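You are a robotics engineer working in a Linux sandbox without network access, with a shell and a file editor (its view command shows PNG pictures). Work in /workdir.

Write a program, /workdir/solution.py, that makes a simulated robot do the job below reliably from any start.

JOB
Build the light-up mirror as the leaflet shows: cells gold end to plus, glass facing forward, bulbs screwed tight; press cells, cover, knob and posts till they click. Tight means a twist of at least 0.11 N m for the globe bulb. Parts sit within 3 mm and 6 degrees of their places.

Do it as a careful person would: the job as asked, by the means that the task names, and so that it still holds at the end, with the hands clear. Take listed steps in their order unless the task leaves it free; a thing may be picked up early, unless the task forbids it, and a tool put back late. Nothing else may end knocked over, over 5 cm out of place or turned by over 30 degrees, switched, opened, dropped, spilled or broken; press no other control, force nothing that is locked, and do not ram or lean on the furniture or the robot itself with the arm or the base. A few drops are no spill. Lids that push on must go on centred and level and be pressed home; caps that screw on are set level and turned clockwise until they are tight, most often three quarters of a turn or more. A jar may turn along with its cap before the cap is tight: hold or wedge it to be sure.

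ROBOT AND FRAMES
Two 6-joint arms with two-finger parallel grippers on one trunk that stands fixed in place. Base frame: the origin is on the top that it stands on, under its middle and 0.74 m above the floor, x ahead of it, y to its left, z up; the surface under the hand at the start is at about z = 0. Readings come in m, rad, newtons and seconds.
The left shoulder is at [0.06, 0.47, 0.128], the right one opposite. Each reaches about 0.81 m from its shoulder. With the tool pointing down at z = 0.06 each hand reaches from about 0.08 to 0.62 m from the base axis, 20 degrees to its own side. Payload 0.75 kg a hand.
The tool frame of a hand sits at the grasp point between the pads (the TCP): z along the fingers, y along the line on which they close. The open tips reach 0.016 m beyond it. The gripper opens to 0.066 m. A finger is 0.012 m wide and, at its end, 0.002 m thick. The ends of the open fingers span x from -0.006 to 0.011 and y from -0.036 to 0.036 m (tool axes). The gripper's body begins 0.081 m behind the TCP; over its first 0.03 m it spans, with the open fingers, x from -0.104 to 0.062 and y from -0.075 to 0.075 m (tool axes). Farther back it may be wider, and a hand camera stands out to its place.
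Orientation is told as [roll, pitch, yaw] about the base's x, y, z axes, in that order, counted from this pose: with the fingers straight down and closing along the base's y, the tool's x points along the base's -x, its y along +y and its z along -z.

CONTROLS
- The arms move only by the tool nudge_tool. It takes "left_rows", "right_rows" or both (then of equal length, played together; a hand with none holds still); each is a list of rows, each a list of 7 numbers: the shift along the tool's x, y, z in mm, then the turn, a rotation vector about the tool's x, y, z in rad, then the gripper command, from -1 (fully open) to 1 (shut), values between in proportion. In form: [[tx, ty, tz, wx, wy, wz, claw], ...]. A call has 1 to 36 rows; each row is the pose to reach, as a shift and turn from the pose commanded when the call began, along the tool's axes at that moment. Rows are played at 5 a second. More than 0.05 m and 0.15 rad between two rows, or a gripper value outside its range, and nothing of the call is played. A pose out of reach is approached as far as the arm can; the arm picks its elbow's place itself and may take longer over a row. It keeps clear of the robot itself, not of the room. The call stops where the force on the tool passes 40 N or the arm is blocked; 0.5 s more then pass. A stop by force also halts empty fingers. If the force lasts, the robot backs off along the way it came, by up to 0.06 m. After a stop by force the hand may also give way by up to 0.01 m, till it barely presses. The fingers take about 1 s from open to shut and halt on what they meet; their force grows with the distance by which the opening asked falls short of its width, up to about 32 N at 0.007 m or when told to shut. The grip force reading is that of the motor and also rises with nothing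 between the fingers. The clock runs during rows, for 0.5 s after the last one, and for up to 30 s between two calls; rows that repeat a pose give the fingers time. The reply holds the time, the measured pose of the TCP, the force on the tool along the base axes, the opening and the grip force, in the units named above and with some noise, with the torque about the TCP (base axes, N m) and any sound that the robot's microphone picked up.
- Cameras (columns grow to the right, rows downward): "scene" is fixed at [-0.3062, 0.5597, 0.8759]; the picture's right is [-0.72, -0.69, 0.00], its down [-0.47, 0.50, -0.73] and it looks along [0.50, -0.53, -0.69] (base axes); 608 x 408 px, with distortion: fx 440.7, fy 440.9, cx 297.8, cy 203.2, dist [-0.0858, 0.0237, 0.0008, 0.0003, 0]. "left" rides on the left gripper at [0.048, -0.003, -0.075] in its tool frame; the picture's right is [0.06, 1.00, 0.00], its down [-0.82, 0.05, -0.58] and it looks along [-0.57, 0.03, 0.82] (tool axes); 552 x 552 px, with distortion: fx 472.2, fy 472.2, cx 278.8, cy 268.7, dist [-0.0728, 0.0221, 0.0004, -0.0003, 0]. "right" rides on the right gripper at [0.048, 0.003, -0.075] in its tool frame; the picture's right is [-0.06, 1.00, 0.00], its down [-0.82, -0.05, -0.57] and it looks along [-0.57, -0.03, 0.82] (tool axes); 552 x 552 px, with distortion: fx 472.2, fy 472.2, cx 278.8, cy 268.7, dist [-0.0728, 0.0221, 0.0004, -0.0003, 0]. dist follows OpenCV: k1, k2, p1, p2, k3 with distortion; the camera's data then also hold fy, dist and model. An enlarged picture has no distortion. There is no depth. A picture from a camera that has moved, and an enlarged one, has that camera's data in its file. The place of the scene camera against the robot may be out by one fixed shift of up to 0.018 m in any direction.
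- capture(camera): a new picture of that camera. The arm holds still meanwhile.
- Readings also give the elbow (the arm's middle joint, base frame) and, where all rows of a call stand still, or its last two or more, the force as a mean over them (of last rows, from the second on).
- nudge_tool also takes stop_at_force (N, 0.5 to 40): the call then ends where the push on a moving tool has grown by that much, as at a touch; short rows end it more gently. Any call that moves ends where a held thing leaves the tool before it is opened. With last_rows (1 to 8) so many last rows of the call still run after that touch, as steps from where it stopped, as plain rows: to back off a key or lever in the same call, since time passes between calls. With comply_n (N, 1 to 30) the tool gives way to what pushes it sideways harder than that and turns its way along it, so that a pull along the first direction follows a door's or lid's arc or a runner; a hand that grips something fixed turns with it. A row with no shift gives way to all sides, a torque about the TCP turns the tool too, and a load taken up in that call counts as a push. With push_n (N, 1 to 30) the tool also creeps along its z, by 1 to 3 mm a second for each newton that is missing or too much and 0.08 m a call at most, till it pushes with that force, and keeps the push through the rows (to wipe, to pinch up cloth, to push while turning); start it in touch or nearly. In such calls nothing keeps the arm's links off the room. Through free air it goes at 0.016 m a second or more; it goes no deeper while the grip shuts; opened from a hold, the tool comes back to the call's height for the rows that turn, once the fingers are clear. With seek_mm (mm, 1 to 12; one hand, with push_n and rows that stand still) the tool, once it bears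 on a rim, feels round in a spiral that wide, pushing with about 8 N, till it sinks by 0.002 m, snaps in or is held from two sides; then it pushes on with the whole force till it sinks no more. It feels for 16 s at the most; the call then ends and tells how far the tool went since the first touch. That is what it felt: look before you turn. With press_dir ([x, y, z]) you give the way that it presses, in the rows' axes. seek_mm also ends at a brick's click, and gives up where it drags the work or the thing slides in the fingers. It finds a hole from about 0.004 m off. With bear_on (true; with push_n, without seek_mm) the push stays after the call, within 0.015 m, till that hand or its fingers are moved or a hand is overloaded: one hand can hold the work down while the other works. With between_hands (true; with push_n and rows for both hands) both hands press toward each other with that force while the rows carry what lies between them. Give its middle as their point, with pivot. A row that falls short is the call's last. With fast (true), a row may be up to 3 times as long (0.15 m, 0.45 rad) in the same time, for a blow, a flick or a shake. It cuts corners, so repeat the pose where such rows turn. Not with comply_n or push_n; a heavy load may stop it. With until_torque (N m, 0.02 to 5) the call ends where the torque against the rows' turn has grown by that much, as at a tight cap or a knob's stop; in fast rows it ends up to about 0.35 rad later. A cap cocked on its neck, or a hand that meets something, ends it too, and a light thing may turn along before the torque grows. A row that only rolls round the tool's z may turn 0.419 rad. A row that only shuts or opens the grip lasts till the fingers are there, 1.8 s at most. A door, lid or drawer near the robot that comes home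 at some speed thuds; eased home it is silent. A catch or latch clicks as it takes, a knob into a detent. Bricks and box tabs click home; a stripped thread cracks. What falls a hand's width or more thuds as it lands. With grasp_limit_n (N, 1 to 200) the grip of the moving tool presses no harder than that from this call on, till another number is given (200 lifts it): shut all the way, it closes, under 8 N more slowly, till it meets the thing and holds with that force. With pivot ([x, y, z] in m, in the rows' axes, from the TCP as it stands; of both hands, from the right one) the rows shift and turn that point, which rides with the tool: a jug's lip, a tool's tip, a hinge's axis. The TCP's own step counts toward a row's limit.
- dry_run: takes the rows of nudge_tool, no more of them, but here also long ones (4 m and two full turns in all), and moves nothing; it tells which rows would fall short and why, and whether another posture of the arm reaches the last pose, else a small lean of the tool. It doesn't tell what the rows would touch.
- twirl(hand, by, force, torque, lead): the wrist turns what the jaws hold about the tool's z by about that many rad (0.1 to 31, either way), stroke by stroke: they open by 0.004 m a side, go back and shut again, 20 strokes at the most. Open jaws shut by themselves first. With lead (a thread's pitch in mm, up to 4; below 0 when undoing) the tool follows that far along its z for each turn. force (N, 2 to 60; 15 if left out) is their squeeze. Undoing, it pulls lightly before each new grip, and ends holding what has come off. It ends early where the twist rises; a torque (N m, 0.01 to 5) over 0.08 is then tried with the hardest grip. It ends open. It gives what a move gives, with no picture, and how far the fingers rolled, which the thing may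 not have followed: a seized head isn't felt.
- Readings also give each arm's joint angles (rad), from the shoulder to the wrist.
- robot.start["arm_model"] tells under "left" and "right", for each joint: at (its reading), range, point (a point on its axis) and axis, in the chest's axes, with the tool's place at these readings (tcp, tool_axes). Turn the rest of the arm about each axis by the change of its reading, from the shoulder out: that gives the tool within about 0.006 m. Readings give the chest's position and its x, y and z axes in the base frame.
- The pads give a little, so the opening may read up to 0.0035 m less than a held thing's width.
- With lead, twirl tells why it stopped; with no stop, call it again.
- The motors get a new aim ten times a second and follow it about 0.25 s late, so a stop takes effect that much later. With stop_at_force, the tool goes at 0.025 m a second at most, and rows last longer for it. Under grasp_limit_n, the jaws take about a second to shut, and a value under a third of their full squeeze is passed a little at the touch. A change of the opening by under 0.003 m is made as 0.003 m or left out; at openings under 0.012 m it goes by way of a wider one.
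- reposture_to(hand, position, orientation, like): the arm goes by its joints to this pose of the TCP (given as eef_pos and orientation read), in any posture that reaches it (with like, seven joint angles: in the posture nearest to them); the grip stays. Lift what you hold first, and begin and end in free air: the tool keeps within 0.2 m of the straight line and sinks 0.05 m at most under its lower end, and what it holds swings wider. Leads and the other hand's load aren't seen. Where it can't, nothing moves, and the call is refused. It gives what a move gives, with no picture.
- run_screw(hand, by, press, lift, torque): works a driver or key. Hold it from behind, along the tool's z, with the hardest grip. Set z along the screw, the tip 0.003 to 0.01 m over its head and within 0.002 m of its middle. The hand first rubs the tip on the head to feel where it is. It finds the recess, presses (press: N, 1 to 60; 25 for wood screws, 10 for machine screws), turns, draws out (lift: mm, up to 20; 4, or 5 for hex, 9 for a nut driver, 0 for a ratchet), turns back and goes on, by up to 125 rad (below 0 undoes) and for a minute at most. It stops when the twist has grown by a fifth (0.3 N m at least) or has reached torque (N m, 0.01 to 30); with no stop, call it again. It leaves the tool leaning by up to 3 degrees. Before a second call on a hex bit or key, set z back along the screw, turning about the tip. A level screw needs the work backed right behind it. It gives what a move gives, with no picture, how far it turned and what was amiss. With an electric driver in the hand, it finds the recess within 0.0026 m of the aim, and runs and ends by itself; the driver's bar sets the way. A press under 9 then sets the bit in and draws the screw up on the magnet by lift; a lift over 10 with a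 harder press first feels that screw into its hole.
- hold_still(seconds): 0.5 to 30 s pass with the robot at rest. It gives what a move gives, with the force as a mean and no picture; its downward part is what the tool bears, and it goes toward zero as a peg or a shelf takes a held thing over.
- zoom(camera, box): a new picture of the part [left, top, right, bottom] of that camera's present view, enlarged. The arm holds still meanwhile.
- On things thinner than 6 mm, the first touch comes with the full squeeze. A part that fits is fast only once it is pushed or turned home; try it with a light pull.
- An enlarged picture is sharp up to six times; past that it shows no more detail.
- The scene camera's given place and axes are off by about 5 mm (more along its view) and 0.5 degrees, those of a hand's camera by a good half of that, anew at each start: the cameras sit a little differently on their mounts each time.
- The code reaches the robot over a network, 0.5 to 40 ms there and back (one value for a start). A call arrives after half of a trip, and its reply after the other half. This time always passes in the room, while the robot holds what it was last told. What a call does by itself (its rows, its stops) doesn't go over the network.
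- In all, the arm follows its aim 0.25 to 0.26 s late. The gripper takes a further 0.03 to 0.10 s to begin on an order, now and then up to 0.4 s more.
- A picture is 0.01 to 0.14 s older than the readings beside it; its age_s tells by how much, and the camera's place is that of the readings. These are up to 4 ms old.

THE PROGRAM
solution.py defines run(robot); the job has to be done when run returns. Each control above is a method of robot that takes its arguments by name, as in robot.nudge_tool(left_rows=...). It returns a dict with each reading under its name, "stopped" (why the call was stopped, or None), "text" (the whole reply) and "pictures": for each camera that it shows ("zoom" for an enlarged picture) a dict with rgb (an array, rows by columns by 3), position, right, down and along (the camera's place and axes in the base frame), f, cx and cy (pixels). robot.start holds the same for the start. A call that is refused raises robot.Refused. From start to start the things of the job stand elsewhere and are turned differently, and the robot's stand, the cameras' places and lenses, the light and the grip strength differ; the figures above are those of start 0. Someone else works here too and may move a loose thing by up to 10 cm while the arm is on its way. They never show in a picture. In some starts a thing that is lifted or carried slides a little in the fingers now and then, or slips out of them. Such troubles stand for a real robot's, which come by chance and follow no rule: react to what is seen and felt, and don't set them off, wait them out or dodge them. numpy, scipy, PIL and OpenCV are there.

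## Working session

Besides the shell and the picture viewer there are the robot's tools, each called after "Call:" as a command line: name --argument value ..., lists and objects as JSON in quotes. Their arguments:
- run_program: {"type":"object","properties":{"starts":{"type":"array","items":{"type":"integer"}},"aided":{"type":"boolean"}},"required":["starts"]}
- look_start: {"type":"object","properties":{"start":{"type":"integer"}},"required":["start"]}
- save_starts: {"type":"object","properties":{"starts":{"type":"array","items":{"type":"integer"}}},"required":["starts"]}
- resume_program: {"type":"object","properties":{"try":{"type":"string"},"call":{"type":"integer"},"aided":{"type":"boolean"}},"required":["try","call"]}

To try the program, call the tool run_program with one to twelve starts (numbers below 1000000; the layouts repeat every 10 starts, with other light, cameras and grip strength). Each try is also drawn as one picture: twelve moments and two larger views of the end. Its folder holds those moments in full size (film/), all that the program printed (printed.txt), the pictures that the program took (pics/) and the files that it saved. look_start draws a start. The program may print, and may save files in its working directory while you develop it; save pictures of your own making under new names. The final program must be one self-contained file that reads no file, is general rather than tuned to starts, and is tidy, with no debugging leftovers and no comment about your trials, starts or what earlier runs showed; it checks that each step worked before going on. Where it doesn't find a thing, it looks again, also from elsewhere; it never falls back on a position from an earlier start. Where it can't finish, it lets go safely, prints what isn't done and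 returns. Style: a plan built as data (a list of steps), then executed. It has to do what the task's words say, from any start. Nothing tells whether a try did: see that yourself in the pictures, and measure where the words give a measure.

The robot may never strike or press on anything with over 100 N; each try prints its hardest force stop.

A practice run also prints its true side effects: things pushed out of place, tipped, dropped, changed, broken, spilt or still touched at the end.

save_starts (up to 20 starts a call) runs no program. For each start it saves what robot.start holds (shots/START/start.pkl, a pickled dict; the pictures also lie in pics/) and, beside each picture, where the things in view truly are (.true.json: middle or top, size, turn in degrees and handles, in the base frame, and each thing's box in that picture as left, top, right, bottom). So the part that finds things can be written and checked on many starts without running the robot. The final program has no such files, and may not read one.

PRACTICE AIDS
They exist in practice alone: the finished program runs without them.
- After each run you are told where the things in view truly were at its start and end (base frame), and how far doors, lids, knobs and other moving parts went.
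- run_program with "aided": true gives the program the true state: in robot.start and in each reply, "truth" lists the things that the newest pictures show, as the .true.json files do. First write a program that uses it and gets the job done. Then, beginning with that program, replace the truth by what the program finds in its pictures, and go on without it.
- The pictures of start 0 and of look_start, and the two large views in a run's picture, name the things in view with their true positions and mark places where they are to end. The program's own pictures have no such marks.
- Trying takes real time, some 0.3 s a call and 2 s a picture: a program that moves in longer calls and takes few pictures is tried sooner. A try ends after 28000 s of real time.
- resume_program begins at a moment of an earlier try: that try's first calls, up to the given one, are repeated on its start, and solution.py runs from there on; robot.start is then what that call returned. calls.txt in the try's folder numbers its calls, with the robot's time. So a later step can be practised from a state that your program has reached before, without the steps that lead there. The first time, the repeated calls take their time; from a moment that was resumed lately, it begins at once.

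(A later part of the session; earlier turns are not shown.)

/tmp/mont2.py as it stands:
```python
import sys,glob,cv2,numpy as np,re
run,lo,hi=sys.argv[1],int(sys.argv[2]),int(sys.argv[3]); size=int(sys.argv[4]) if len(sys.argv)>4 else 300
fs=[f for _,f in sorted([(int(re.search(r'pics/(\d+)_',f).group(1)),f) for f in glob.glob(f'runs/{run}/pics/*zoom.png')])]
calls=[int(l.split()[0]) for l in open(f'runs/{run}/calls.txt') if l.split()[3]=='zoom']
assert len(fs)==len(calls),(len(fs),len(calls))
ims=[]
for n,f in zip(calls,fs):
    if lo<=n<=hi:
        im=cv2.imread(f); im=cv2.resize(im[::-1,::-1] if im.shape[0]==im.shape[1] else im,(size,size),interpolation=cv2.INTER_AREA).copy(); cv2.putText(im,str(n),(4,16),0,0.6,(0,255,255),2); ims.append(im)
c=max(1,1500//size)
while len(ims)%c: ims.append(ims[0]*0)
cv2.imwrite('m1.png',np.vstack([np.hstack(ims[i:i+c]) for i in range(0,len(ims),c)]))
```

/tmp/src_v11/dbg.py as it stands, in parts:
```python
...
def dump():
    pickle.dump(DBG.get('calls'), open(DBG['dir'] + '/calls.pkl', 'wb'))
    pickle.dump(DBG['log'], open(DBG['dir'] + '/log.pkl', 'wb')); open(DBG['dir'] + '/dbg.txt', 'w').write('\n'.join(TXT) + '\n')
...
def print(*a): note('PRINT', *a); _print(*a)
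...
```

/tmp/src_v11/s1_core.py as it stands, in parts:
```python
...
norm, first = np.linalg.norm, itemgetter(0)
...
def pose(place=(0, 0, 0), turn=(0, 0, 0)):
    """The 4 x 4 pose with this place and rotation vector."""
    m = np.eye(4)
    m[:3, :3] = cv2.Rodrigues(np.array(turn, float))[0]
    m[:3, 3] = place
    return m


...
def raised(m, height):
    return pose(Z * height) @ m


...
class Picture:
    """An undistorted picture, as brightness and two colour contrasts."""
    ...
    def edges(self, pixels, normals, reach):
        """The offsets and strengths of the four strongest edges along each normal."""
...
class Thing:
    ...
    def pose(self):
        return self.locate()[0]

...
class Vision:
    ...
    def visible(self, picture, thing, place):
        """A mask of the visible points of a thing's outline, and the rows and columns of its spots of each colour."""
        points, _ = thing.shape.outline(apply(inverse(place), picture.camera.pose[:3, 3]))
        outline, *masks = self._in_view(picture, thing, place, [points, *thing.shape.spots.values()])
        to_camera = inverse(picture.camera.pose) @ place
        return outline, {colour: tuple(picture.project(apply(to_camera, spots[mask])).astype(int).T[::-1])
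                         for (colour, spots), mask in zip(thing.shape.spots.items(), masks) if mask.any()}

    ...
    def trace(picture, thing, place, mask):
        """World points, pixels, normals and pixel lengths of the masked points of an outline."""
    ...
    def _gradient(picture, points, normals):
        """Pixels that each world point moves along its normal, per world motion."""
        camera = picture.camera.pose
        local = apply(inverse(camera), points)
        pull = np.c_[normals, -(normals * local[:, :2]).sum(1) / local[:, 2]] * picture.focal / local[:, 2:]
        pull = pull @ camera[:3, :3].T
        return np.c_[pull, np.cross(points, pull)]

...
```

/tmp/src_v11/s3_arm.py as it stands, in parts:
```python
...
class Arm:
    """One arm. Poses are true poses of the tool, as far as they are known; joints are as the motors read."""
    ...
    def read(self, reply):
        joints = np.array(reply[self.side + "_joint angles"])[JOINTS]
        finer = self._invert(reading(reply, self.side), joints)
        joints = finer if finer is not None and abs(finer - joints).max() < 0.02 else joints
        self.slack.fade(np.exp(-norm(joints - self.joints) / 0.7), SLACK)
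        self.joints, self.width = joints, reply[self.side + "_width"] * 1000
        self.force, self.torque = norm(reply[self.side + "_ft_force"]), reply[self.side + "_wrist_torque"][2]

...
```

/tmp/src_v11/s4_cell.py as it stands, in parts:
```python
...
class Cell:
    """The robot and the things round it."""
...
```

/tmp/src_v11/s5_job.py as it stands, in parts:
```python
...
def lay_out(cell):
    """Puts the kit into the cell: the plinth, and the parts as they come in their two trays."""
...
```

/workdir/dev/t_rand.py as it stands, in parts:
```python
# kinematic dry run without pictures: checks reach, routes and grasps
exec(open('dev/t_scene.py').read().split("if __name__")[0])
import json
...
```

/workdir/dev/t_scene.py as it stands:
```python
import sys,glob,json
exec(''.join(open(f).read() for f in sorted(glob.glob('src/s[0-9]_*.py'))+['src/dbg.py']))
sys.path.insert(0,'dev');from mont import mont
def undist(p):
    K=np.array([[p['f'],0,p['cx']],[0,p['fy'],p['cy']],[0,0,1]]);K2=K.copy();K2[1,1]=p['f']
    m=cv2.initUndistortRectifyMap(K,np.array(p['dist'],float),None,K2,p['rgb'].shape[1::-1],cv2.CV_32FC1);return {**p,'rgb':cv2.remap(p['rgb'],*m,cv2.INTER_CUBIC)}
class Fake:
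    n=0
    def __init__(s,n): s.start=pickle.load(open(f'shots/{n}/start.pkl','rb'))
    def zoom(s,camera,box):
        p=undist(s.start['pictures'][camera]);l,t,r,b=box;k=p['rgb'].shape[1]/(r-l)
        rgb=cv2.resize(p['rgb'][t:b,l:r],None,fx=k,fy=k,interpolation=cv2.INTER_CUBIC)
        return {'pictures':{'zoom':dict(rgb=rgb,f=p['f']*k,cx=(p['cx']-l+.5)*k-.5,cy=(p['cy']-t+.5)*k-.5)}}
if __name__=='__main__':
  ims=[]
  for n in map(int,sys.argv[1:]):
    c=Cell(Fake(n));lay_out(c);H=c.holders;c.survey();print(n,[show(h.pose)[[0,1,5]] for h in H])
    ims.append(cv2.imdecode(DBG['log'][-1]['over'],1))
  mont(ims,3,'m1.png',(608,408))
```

View /workdir/m1.png

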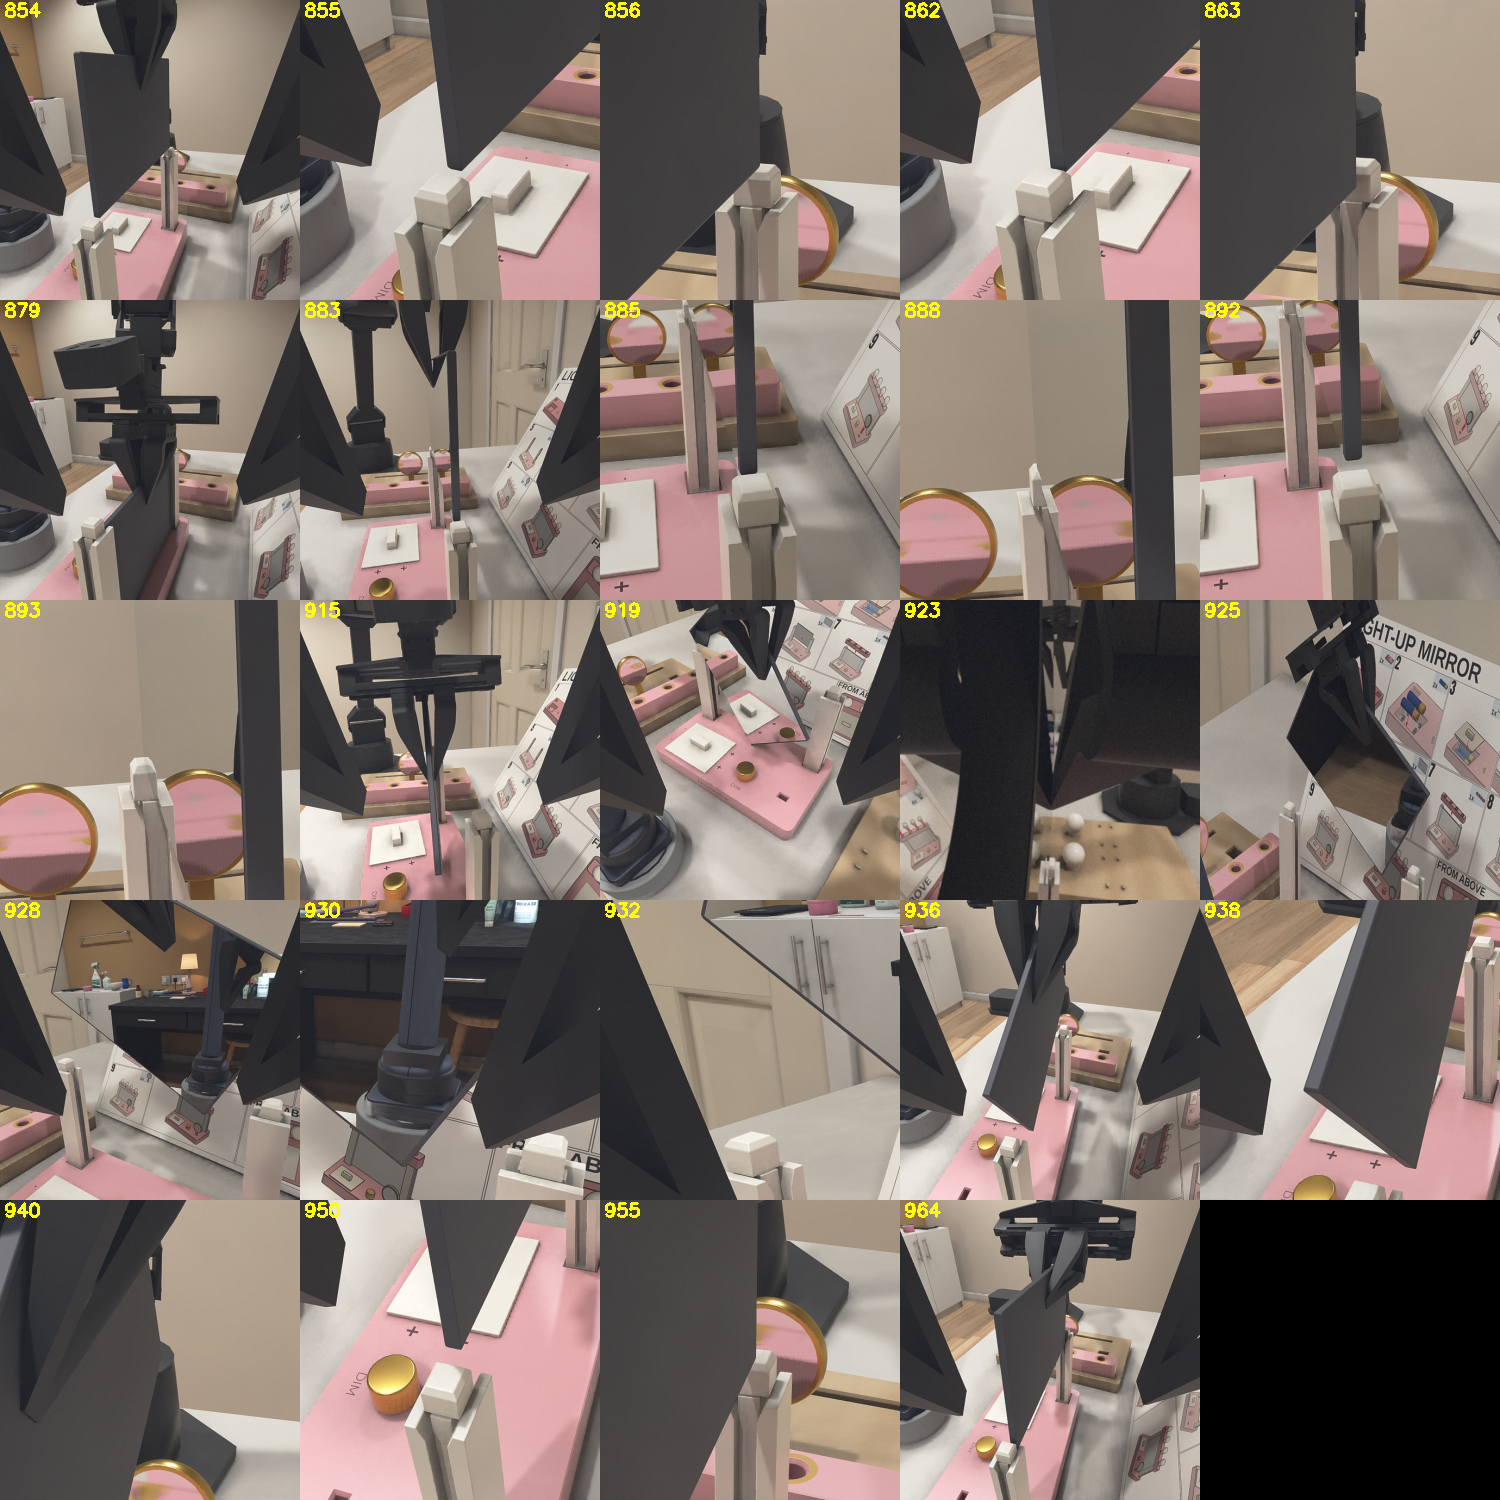

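```bash
cd /workdir; ls dev; sed -n '/^class Picture/,/^class Vision/p' src/s1_core.py; grep -n "def post_shape" -A22 src/s2_kit.py
```

```text
M004.pkl
M004b.pkl
S004.pkl
bsee.py
bundle.py
bundle2.py
casts.py
drops.py
fing.py
fr1.py
fr2.py
fr3.py
geo_fing.py
geo_plinth.py
geo_plinth2.py
hunts.py
kin.py
kin1.pkl
kin1.py
kin2.py
kin3.py
kin4.py
lagplot.py
lib0.py
lib1.py
log009.pkl
meas.py
mont.py
moves.py
r003
r004
r005_0
r005_1
r005_2
reach.py
resume.py
see.py
slides.py
stat.py
stitch.py
sub.py
t_back.py
t_body.py
t_body2.py
t_case.py
t_fake.py
t_fing.py
t_gap.py
t_hunt.py
t_nest.py
t_plan.py
t_rand.py
t_scene.py
tr.py
txt.sh
vis.py
class Picture:
    """An undistorted picture, as brightness and two colour contrasts."""

    def __init__(self, camera, shot):
        self.camera, self.rgb, self.cast = camera, shot["rgb"], np.median(camera.casts, axis=0)
        self.focal, self.centre = shot["f"], np.array([shot["cx"], shot["cy"]])
        self.size = np.array(self.rgb.shape[1::-1])
        red, green, blue = cv2.split(np.log(cv2.GaussianBlur(self.rgb.astype(np.float32), (0, 0), 0.7) + 25))
        self.layers = np.dstack([(red + green + blue) / 3, red - green, (red + green) / 2 - blue])
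        grain = np.median(norm(self.layers[:, 2:] - self.layers[:, :-2], axis=2)) / 2
        self.faint = max(0.008, 2.2 * float(grain))

    def project(self, points):
        return points[..., :2] / points[..., 2:].clip(1) * self.focal + self.centre

    def shows(self, pixels):
        return ((pixels > 4) & (pixels < self.size - 5)).all(-1)

    def sample(self, pixels):
        pixels = pixels.astype(np.float32)
        return cv2.remap(self.layers, pixels[..., 0], pixels[..., 1], cv2.INTER_LINEAR, None, cv2.BORDER_REPLICATE)

    def edges(self, pixels, normals, reach):
        """The offsets and strengths of the four strongest edges along each normal."""
        steps = np.arange(-reach - 2, reach + 3, dtype=float)
        lines = pixels[:, None] + steps[:, None] * normals[:, None]
        along = normals[:, None, ::-1] * (-1, 1)
        profile = sum(self.sample(lines + k * along) for k in (-1.5, 0, 1.5)) / 3
        slope = norm(profile[:, 2:] - profile[:, :-2], axis=2) / 2
        a, b, c = slope[:, :-2], slope[:, 1:-1], slope[:, 2:]
        peaks = np.where((b > a) & (b >= c) & (b > self.faint), b, 0)
        best = np.arange(len(pixels))[:, None], np.argsort(-peaks, 1)[:, :4]
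        between = (a - c)[best] / np.minimum(2 * (a - 2 * b + c)[best], -1e-9) * (peaks[best] > 0)
        return steps[2:-2][best[1]] + between, peaks[best].clip(0, 0.07)

    def maps(self, slack, colours, blots=()):
        """For eight directions: how well an edge across it lies within slack pixels, leaving out those at the blots.
        Then the maps of the colours. All have a border that says nothing."""
        kept = np.ones(self.rgb.shape[:2], np.float32)
        for pixel in blots:
            cv2.circle(kept, (int(pixel[0]), int(pixel[1])), 3, 0, -1)
        smooth = cv2.GaussianBlur(self.layers, (0, 0), 0.8)
        right, down = cv2.Sobel(smooth, -1, 1, 0) / 8, cv2.Sobel(smooth, -1, 0, 1) / 8
        disc = cv2.getStructuringElement(cv2.MORPH_ELLIPSE, (2 * int(slack / 2 + 0.5) + 1,) * 2)
        maps = []
        for angle in np.arange(8) * np.pi / 8:
            c, s = np.float32([np.cos(angle), np.sin(angle)])
            across = norm(right * c + down * s, axis=2) - norm(down * c - right * s, axis=2)
            maps.append(cv2.GaussianBlur(cv2.dilate((across / 0.025).clip(0, 1) * kept, disc), (0, 0), 0.5 + slack / 3))
        maps += [self.colour_map(colour) for colour in colours]
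        return np.pad(np.float32(maps), ((0, 0), (1, 1), (1, 1)), constant_values=CHANCE)

    def scores(self, maps, probes, shifts):
        """For each shift of the probes (world point, map, weight): their weighted sum in the maps."""
        to_camera = inverse(self.camera.pose)
        points = np.float32(apply(to_camera, probes[:, :3])) + np.float32(shifts @ to_camera[:3, :3].T)[:, None]
        pixels = np.clip(self.project(points) + 1.5, 0, self.size + 1).astype(int)
        return maps[probes[:, 3].astype(int), pixels[..., 1], pixels[..., 0]] @ probes[:, 4]

    def colour_map(self, colour):
        *middle, stray_red, stray_yellow, brightest = COLOURS[colour]
        contrast = cv2.GaussianBlur(self.layers, (0, 0), 1.5)
        miss = norm((contrast[..., 1:] - self.cast - middle) / (stray_red, stray_yellow), axis=2)
        brightness = np.exp(contrast[..., 0]) - 25
        return (1.8 - miss).clip(0, 1) * (brightness > 30) * (brightness < brightest + 1)


# ---------------------------------------------------------------- what is believed about the world

SLIDE = spread((1, 1, 0.15), (0.15, 0.15, 1))      # a small slide along the x-y plane


class Belief:
    """Mean and covariance of the errors of all links, six numbers for each."""

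    def __init__(self):
        self.mean, self.cov = np.zeros(0), np.zeros((0, 0))


class Link:
    """An uncertain pose in a chain of frames."""

    def __init__(self, belief, anchor, deviation):
        self.belief, self.at = belief, slice(len(belief.mean), len(belief.mean) + 6)
        belief.mean, belief.cov = np.pad(belief.mean, (0, 6)), np.pad(belief.cov, (0, 6))
        self.reset(anchor, deviation)

    @property
    def error(self):
        return self.belief.mean[self.at]

    def reset(self, anchor, deviation):
        self.anchor = anchor
        self.fade(0, deviation)

    def fade(self, keep, deviation):
        """Keeps only that share of what is known about this link."""
        self.belief.mean[self.at] *= keep
        self.belief.cov[self.at] *= keep
        self.belief.cov[:, self.at] *= keep
        self.loosen(deviation * np.sqrt(1 - keep ** 2))

    def loosen(self, deviation, axes=np.eye(4)):
        self.belief.cov[self.at, self.at] += adjoint(axes) * deviation ** 2 @ adjoint(axes).T

    def after(self, parent):
        """Pose and Jacobian (world motion per error) of the frame that this link hangs on parent."""
        start, jacobian = parent.locate() if parent else (np.eye(4), np.zeros((6, len(self.belief.mean))))
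        end = start @ self.anchor @ pose(self.error[:3], self.error[3:])
        jacobian[:, self.at] = adjoint(end)
        return end, jacobian


class Thing:
    """Something that stands on the table (parent None), in another thing or in a hand."""

    def __init__(self, belief, name, shape, parent=None, place=np.eye(4), deviation=spread(0, 0)):
        self.name, self.shape, self.parent = name, shape, parent
        self.link = Link(belief, place, deviation)
        self.known = False

    def locate(self):
        return self.link.after(self.parent)

    @property
    def pose(self):
        return self.locate()[0]

    @property
    def middle(self):
        return apply(self.pose, self.shape.middle())

    def hang(self, parent, world_pose, deviation, axes=None):
        self.parent = parent
        self.link.reset(inverse(parent.pose) @ world_pose if parent else world_pose, np.zeros(6))
        self.loosen(deviation, axes)

    def loosen(self, deviation, axes=None):
        """Allows for a motion along and about these axes of the world, or else along and about its own."""
        self.link.loosen(deviation, np.eye(4) if axes is None else inverse(self.pose) @ axes)


class Camera(Thing):
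    def __init__(self, belief, name, shot, parent, parent_pose, deviation):
        place = frame(shot["right"], shot["down"], shot["along"], np.array(shot["position"]) * 1000)
        super().__init__(belief, name, None, parent, inverse(parent_pose) @ place, deviation)
        self.focal, self.centre = shot["f"], np.array([shot["cx"], shot["cy"]])
        self.size = np.array(shot["rgb"].shape[1::-1])
        self.casts = [np.zeros(2)]      # by how much the contrasts of known colours were off in its pictures


@dataclass
class Sight:
    """How well a picture bears out a thing's believed pose."""
    length: float = 0.0     # pixels of outline in view
    edges: float = 0.0      # the share of them that lies on edges
    colour: float = 1.0     # the share of its coloured spots that have their colour

    @property
    def quality(self):
        return self.edges * (0.4 + 0.6 * self.colour)

    @property
    def good(self):
        return self.length > 40 and self.edges > (0.42 if self.colour > 0.4 else 0.72)


class Vision:
81:def post_shape(half_x=9.9, half_y=11.9, foot=1.2, seam=23.9, shoulder=144.1, groove=3.6, mouth=6.15, peg=6,
82-               chamfer=1.55):
83-    s = Shape(1.8, ((0, 0, 0), (90, 0, 0), (0, 90, 0)))
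84-    s.solids.append(Solid(corners((-half_x, -half_y, foot), (half_x, half_y, shoulder))))
85-    s.block((-peg, -peg, shoulder - 1), (peg, peg, 155 - chamfer))
86-    s.rectangle((0, 0, 155), peg - chamfer, peg - chamfer)
87-    s.rectangle((0, 0, 0), half_x - foot, half_y - foot)
88-    s.rectangle((0, 0, foot), half_x, half_y)
89-    s.rectangle((0, 0, seam), half_x, half_y)
90-    for k in (1, -1):
91-        for x in (half_x, mouth):
92-            s.line((k * x, -11, shoulder), (k * x, 11, shoulder))
93-        for y in (half_y, -half_y):
94-            s.line((k * half_x, y, 3), (k * half_x, y, shoulder - 1))
95-            s.line((k * groove, y, 28), (k * groove, y, shoulder - 12))
96-            s.line((k * mouth, y, shoulder), (k * half_x, y, shoulder))
97-    return s
98-
99-
100-def mirror_shape(half_x=2.8, half_y=91.9, height=119):
101-    s = Shape(2.0)
102-    s.block((-half_x, -half_y, 0), (half_x, half_y, height))
103-    s.paint("slate", half_x + 0.3, np.linspace(-75, 75, 6), np.linspace(25, 105, 4))
```

```bash
cd /workdir; cat > dev/t_slip.py <<'EOF'
# harness: scan for a slide of the held part, on logged pictures
exec(open('dev/t_scene.py').read().split("if __name__")[0])
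cell=Cell(Fake(20)); lay_out(cell); V=cell.vision
Arm.pose=property(lambda s:s.fixed)
def load(e):
    todo=list(e['things']); held=None
    for t in cell.things: t.known=False
    for name,p,good,parent in todo:
        t=next(t for t in cell.things if t.name==name and not t.known); t.known=True; t.parent=None; t.link.anchor=p
        if parent in('left','right'): held=(t,parent,good)
    for a,(p,w,j) in zip(cell.arms,e['arms']): a.fixed,a.width,a.joints=p,w,j
    cam={'scene':cell.scene,'left':cell.arms[0].camera,'right':cell.arms[1].camera}[e['cam']]; cam.parent=None; cam.link.anchor=e['pose']
    return held,Picture(cam,dict(rgb=cv2.imdecode(e['raw'],1),f=e['f'],cx=e['c'][0],cy=e['c'][1]))
def profile(picture,thing,drops):
    S=[]
    for drop in drops:
        place=raised(thing.pose,-drop); mask=V.visible(picture,thing,place)[0]
        if mask.sum()<8: S.append((0,0)); continue
        points,pixels,normals,lengths=V.trace(picture,thing,place,mask)
        scale=picture.focal/norm(points-picture.camera.pose[:3,3],axis=1)
        moved=abs(V._gradient(picture,points,normals)[:,2])
        offsets,strengths=picture.edges(pixels,normals,4)
        hits=((abs(offsets)<np.maximum(1.3,0.65*moved)[:,None])&(strengths>0)).any(1)
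        w=lengths*(moved>0.35*scale)
        S.append((w@hits,w.sum()))
    return np.array(S)
if __name__=='__main__':
    R=[];g=np.random.default_rng(0)
    for run in sys.argv[2:]:
        last={}
        for e in pickle.load(open(f'runs/{run}/log.pkl','rb')):
            if e['what'] or not any(t[3] in('left','right') for t in e['things']): continue
            held,pic=load(e); t,side,good=held
            kind='own' if e['cam']==side else e['cam'][0]=='s' and 'scene' or 'other'
            if kind=='scene' or (kind=='other' and e['f']>1000): continue
            last[e['tag'],kind]=last.get((e['tag'],kind),0)+1
            if last[e['tag'],kind]>2: continue
            t.link.anchor=pose(g.normal(0,1,3)*(0.5,0.5,0.3))@t.link.anchor
            R.append((run,e['n'],t.name,kind,good,profile(pic,t,np.arange(-26,27))))
    pickle.dump(R,open(sys.argv[1],'wb'))
EOF
export OMP_NUM_THREADS=1 OPENBLAS_NUM_THREADS=1; time (python dev/t_slip.py /tmp/slipA.pkl 032_start7{0,1,2,3,4,5,6,7} 039_start98 & python dev/t_slip.py /tmp/slipB.pkl 032_start{78,79,80,81} 031_start6{1,2,3,4,5}; wait)
```

```text
real	3m33.462s
user	6m42.987s
sys	0m5.887s
```

```bash
cd /workdir; cat > dev/t_slip2.py <<'EOF'
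import pickle,numpy as np,sys,collections
R=pickle.load(open('/tmp/slipA.pkl','rb'))+pickle.load(open('/tmp/slipB.pkl','rb'))
def decide(P,d,alpha,tau,lo):
    S=P[:,0]-alpha*P[:,1]; idx=np.arange(26-d-1,min(53,26-d+27)); s=S[idx]; k=s.argmax()
    here=s[:4].max(); share=P[idx[k],0]/max(P[idx[k],1],1)
    return (k-1) if k>=4 and s[k]-here>tau*P[idx[k],1]+10 and share>lo else 0
for alpha,tau,lo in((0.5,0.15,0.6),(0.5,0.25,0.6),(0.35,0.2,0.6),(0.5,0.2,0.7)):
    print(alpha,tau,lo)
    for name in('cell','cover','knob','post','mirror','rail','bulb','magnifier'):
        o=f'{name:10}'
        for kind in('own','other'):
            Q=[r[5] for r in R if r[2]==name and r[3]==kind]
            fp=sum(decide(P,0,alpha,tau,lo)>0 for P in Q); o+=f' | {kind} n={len(Q):3} fp={fp:2} '
            for d in(5,10,20,24):
                D=np.array([decide(P,d,alpha,tau,lo) for P in Q]); o+=f' {(abs(D-d)<=2.5).mean()*100:3.0f}/{((D>0)&(abs(D-d)>2.5)).mean()*100:<2.0f}'
        print(o)
EOF
python dev/t_slip2.py
```

```text
0.5 0.15 0.6
cell       | own n= 72 fp= 2   69/1   72/8   71/8   74/6  | other n= 68 fp= 0   96/0   94/0   97/0   96/0 
cover      | own n= 36 fp= 0   44/0   44/0   44/0   44/0  | other n= 34 fp= 0   68/0   79/3   79/3   79/3 
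knob       | own n= 36 fp= 0   75/6   86/11  86/6   81/3  | other n= 36 fp= 0   94/0   94/0   97/0   97/0 
post       | own n= 72 fp= 0   82/0   76/0   67/10  64/4  | other n= 72 fp= 0  100/0  100/0  100/0   71/0 
mirror     | own n= 36 fp= 0    3/0    0/33   0/0    0/0  | other n= 36 fp= 0   83/17  83/17  94/3   94/0 
rail       | own n= 36 fp= 0   94/0   94/0   94/0   94/0  | other n= 36 fp= 0  100/0  100/0  100/0  100/0 
bulb       | own n=136 fp= 0   88/0   88/1   88/1   88/1  | other n=136 fp= 0   91/1   88/1   88/1   86/0 
magnifier  | own n= 34 fp= 3   74/18  71/18  76/21  79/3  | other n= 34 fp= 0   94/0   94/0   85/0   88/0 
0.5 0.25 0.6
cell       | own n= 72 fp= 0   61/1   72/8   68/3   61/4  | other n= 68 fp= 0   96/0   91/0   90/0   93/0 
cover      | own n= 36 fp= 0   44/0   44/0   44/0   44/0  | other n= 34 fp= 0   41/0   79/3   79/3   79/3 
knob       | own n= 36 fp= 0   67/0   83/6   69/6   75/0  | other n= 36 fp= 0   81/0   72/0   89/0   86/0 
post       | own n= 72 fp= 0   71/0   67/0   46/6   56/1  | other n= 72 fp= 0  100/0  100/0  100/0   43/0 
mirror     | own n= 36 fp= 0    3/0    0/3    0/0    0/0  | other n= 36 fp= 0   81/17  83/17  89/3   89/0 
rail       | own n= 36 fp= 0   94/0   94/0   94/0   94/0  | other n= 36 fp= 0   97/0   97/0  100/0  100/0 
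bulb       | own n=136 fp= 0   82/0   85/0   86/1   88/1  | other n=136 fp= 0   83/1   79/1   76/1   74/0 
magnifier  | own n= 34 fp= 2   65/15  47/18  74/18  74/0  | other n= 34 fp= 0   74/0   62/0   71/0   74/0 
0.35 0.2 0.6
cell       | own n= 72 fp= 0   65/1   72/8   69/3   61/4  | other n= 68 fp= 0   94/1   94/0   97/0   97/0 
cover      | own n= 36 fp= 0   44/0   44/0   44/0   44/0  | other n= 34 fp= 0   53/0   82/0   82/0   82/0 
knob       | own n= 36 fp= 0   72/0   81/0   64/0   56/0  | other n= 36 fp= 0   92/0   94/0  100/0  100/0 
post       | own n= 72 fp= 0   81/0   67/0   39/6   46/3  | other n= 72 fp= 0  100/0  100/0  100/0   50/0 
mirror     | own n= 36 fp= 0    3/0    0/31   0/0    0/0  | other n= 36 fp= 0   83/17  83/17  92/3   89/0 
rail       | own n= 36 fp= 0   94/0   94/0   94/0   94/0  | other n= 36 fp= 0  100/0  100/0  100/0  100/0 
bulb       | own n=136 fp= 0   84/0   86/1   88/1   87/1  | other n=136 fp= 0   86/1   90/1   92/1   93/0 
magnifier  | own n= 34 fp= 2   68/12  53/9   65/15  59/3  | other n= 34 fp= 0   85/0   94/0   97/0   97/0 
0.5 0.2 0.7
cell       | own n= 72 fp= 0   53/0   53/1   53/1   51/3  | other n= 68 fp= 0   93/0   91/0   90/0   91/0 
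cover      | own n= 36 fp= 0   44/0   44/0   44/0   44/0  | other n= 34 fp= 0   29/0   35/0   35/0   35/0 
knob       | own n= 36 fp= 0   67/0   72/0   69/0   67/0  | other n= 36 fp= 0   92/0   83/0   94/0   92/0 
post       | own n= 72 fp= 0   81/0   71/0   53/8   60/1  | other n= 72 fp= 0   97/0   97/0   97/0   54/0 
mirror     | own n= 36 fp= 0    3/0    0/31   0/0    0/0  | other n= 36 fp= 0   78/17  78/17  86/3   83/0 
rail       | own n= 36 fp= 0   78/0   78/0   78/0   78/0  | other n= 36 fp= 0   83/0   83/0   83/0   83/0 
bulb       | own n=136 fp= 0   71/0   74/0   74/0   74/0  | other n=136 fp= 0   79/1   76/0   71/0   70/0 
magnifier  | own n= 34 fp= 2   62/15  59/18  68/18  68/0  | other n= 34 fp= 0   68/0   62/0   68/0   68/0 
```

```bash
cd /workdir && ls && wc -l src/*.py /tmp/final_v11.py && diff -r src /tmp/src_v11 && echo same
```

```text
build.sh
dev
m1.png
m2.png
pics
runs
shots
solution.py
src
src_v1
start0
   133 src/dbg.py
    43 src/drop.py
    36 src/drop2.py
     7 src/knob.py
     3 src/only.py
   772 src/s1_core.py
   151 src/s2_kit.py
   330 src/s3_arm.py
   325 src/s4_cell.py
   650 src/s5_job.py
  2205 /tmp/final_v11.py
  4655 total
diff -r src/only.py /tmp/src_v11/only.py
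1,3c1,2
< 
< 
< def only(robot): return range(8)
---
> def only(robot):
>     return range(17) if robot.start['pictures']['scene']['position'][1] > 0 else range(4, 17)
```

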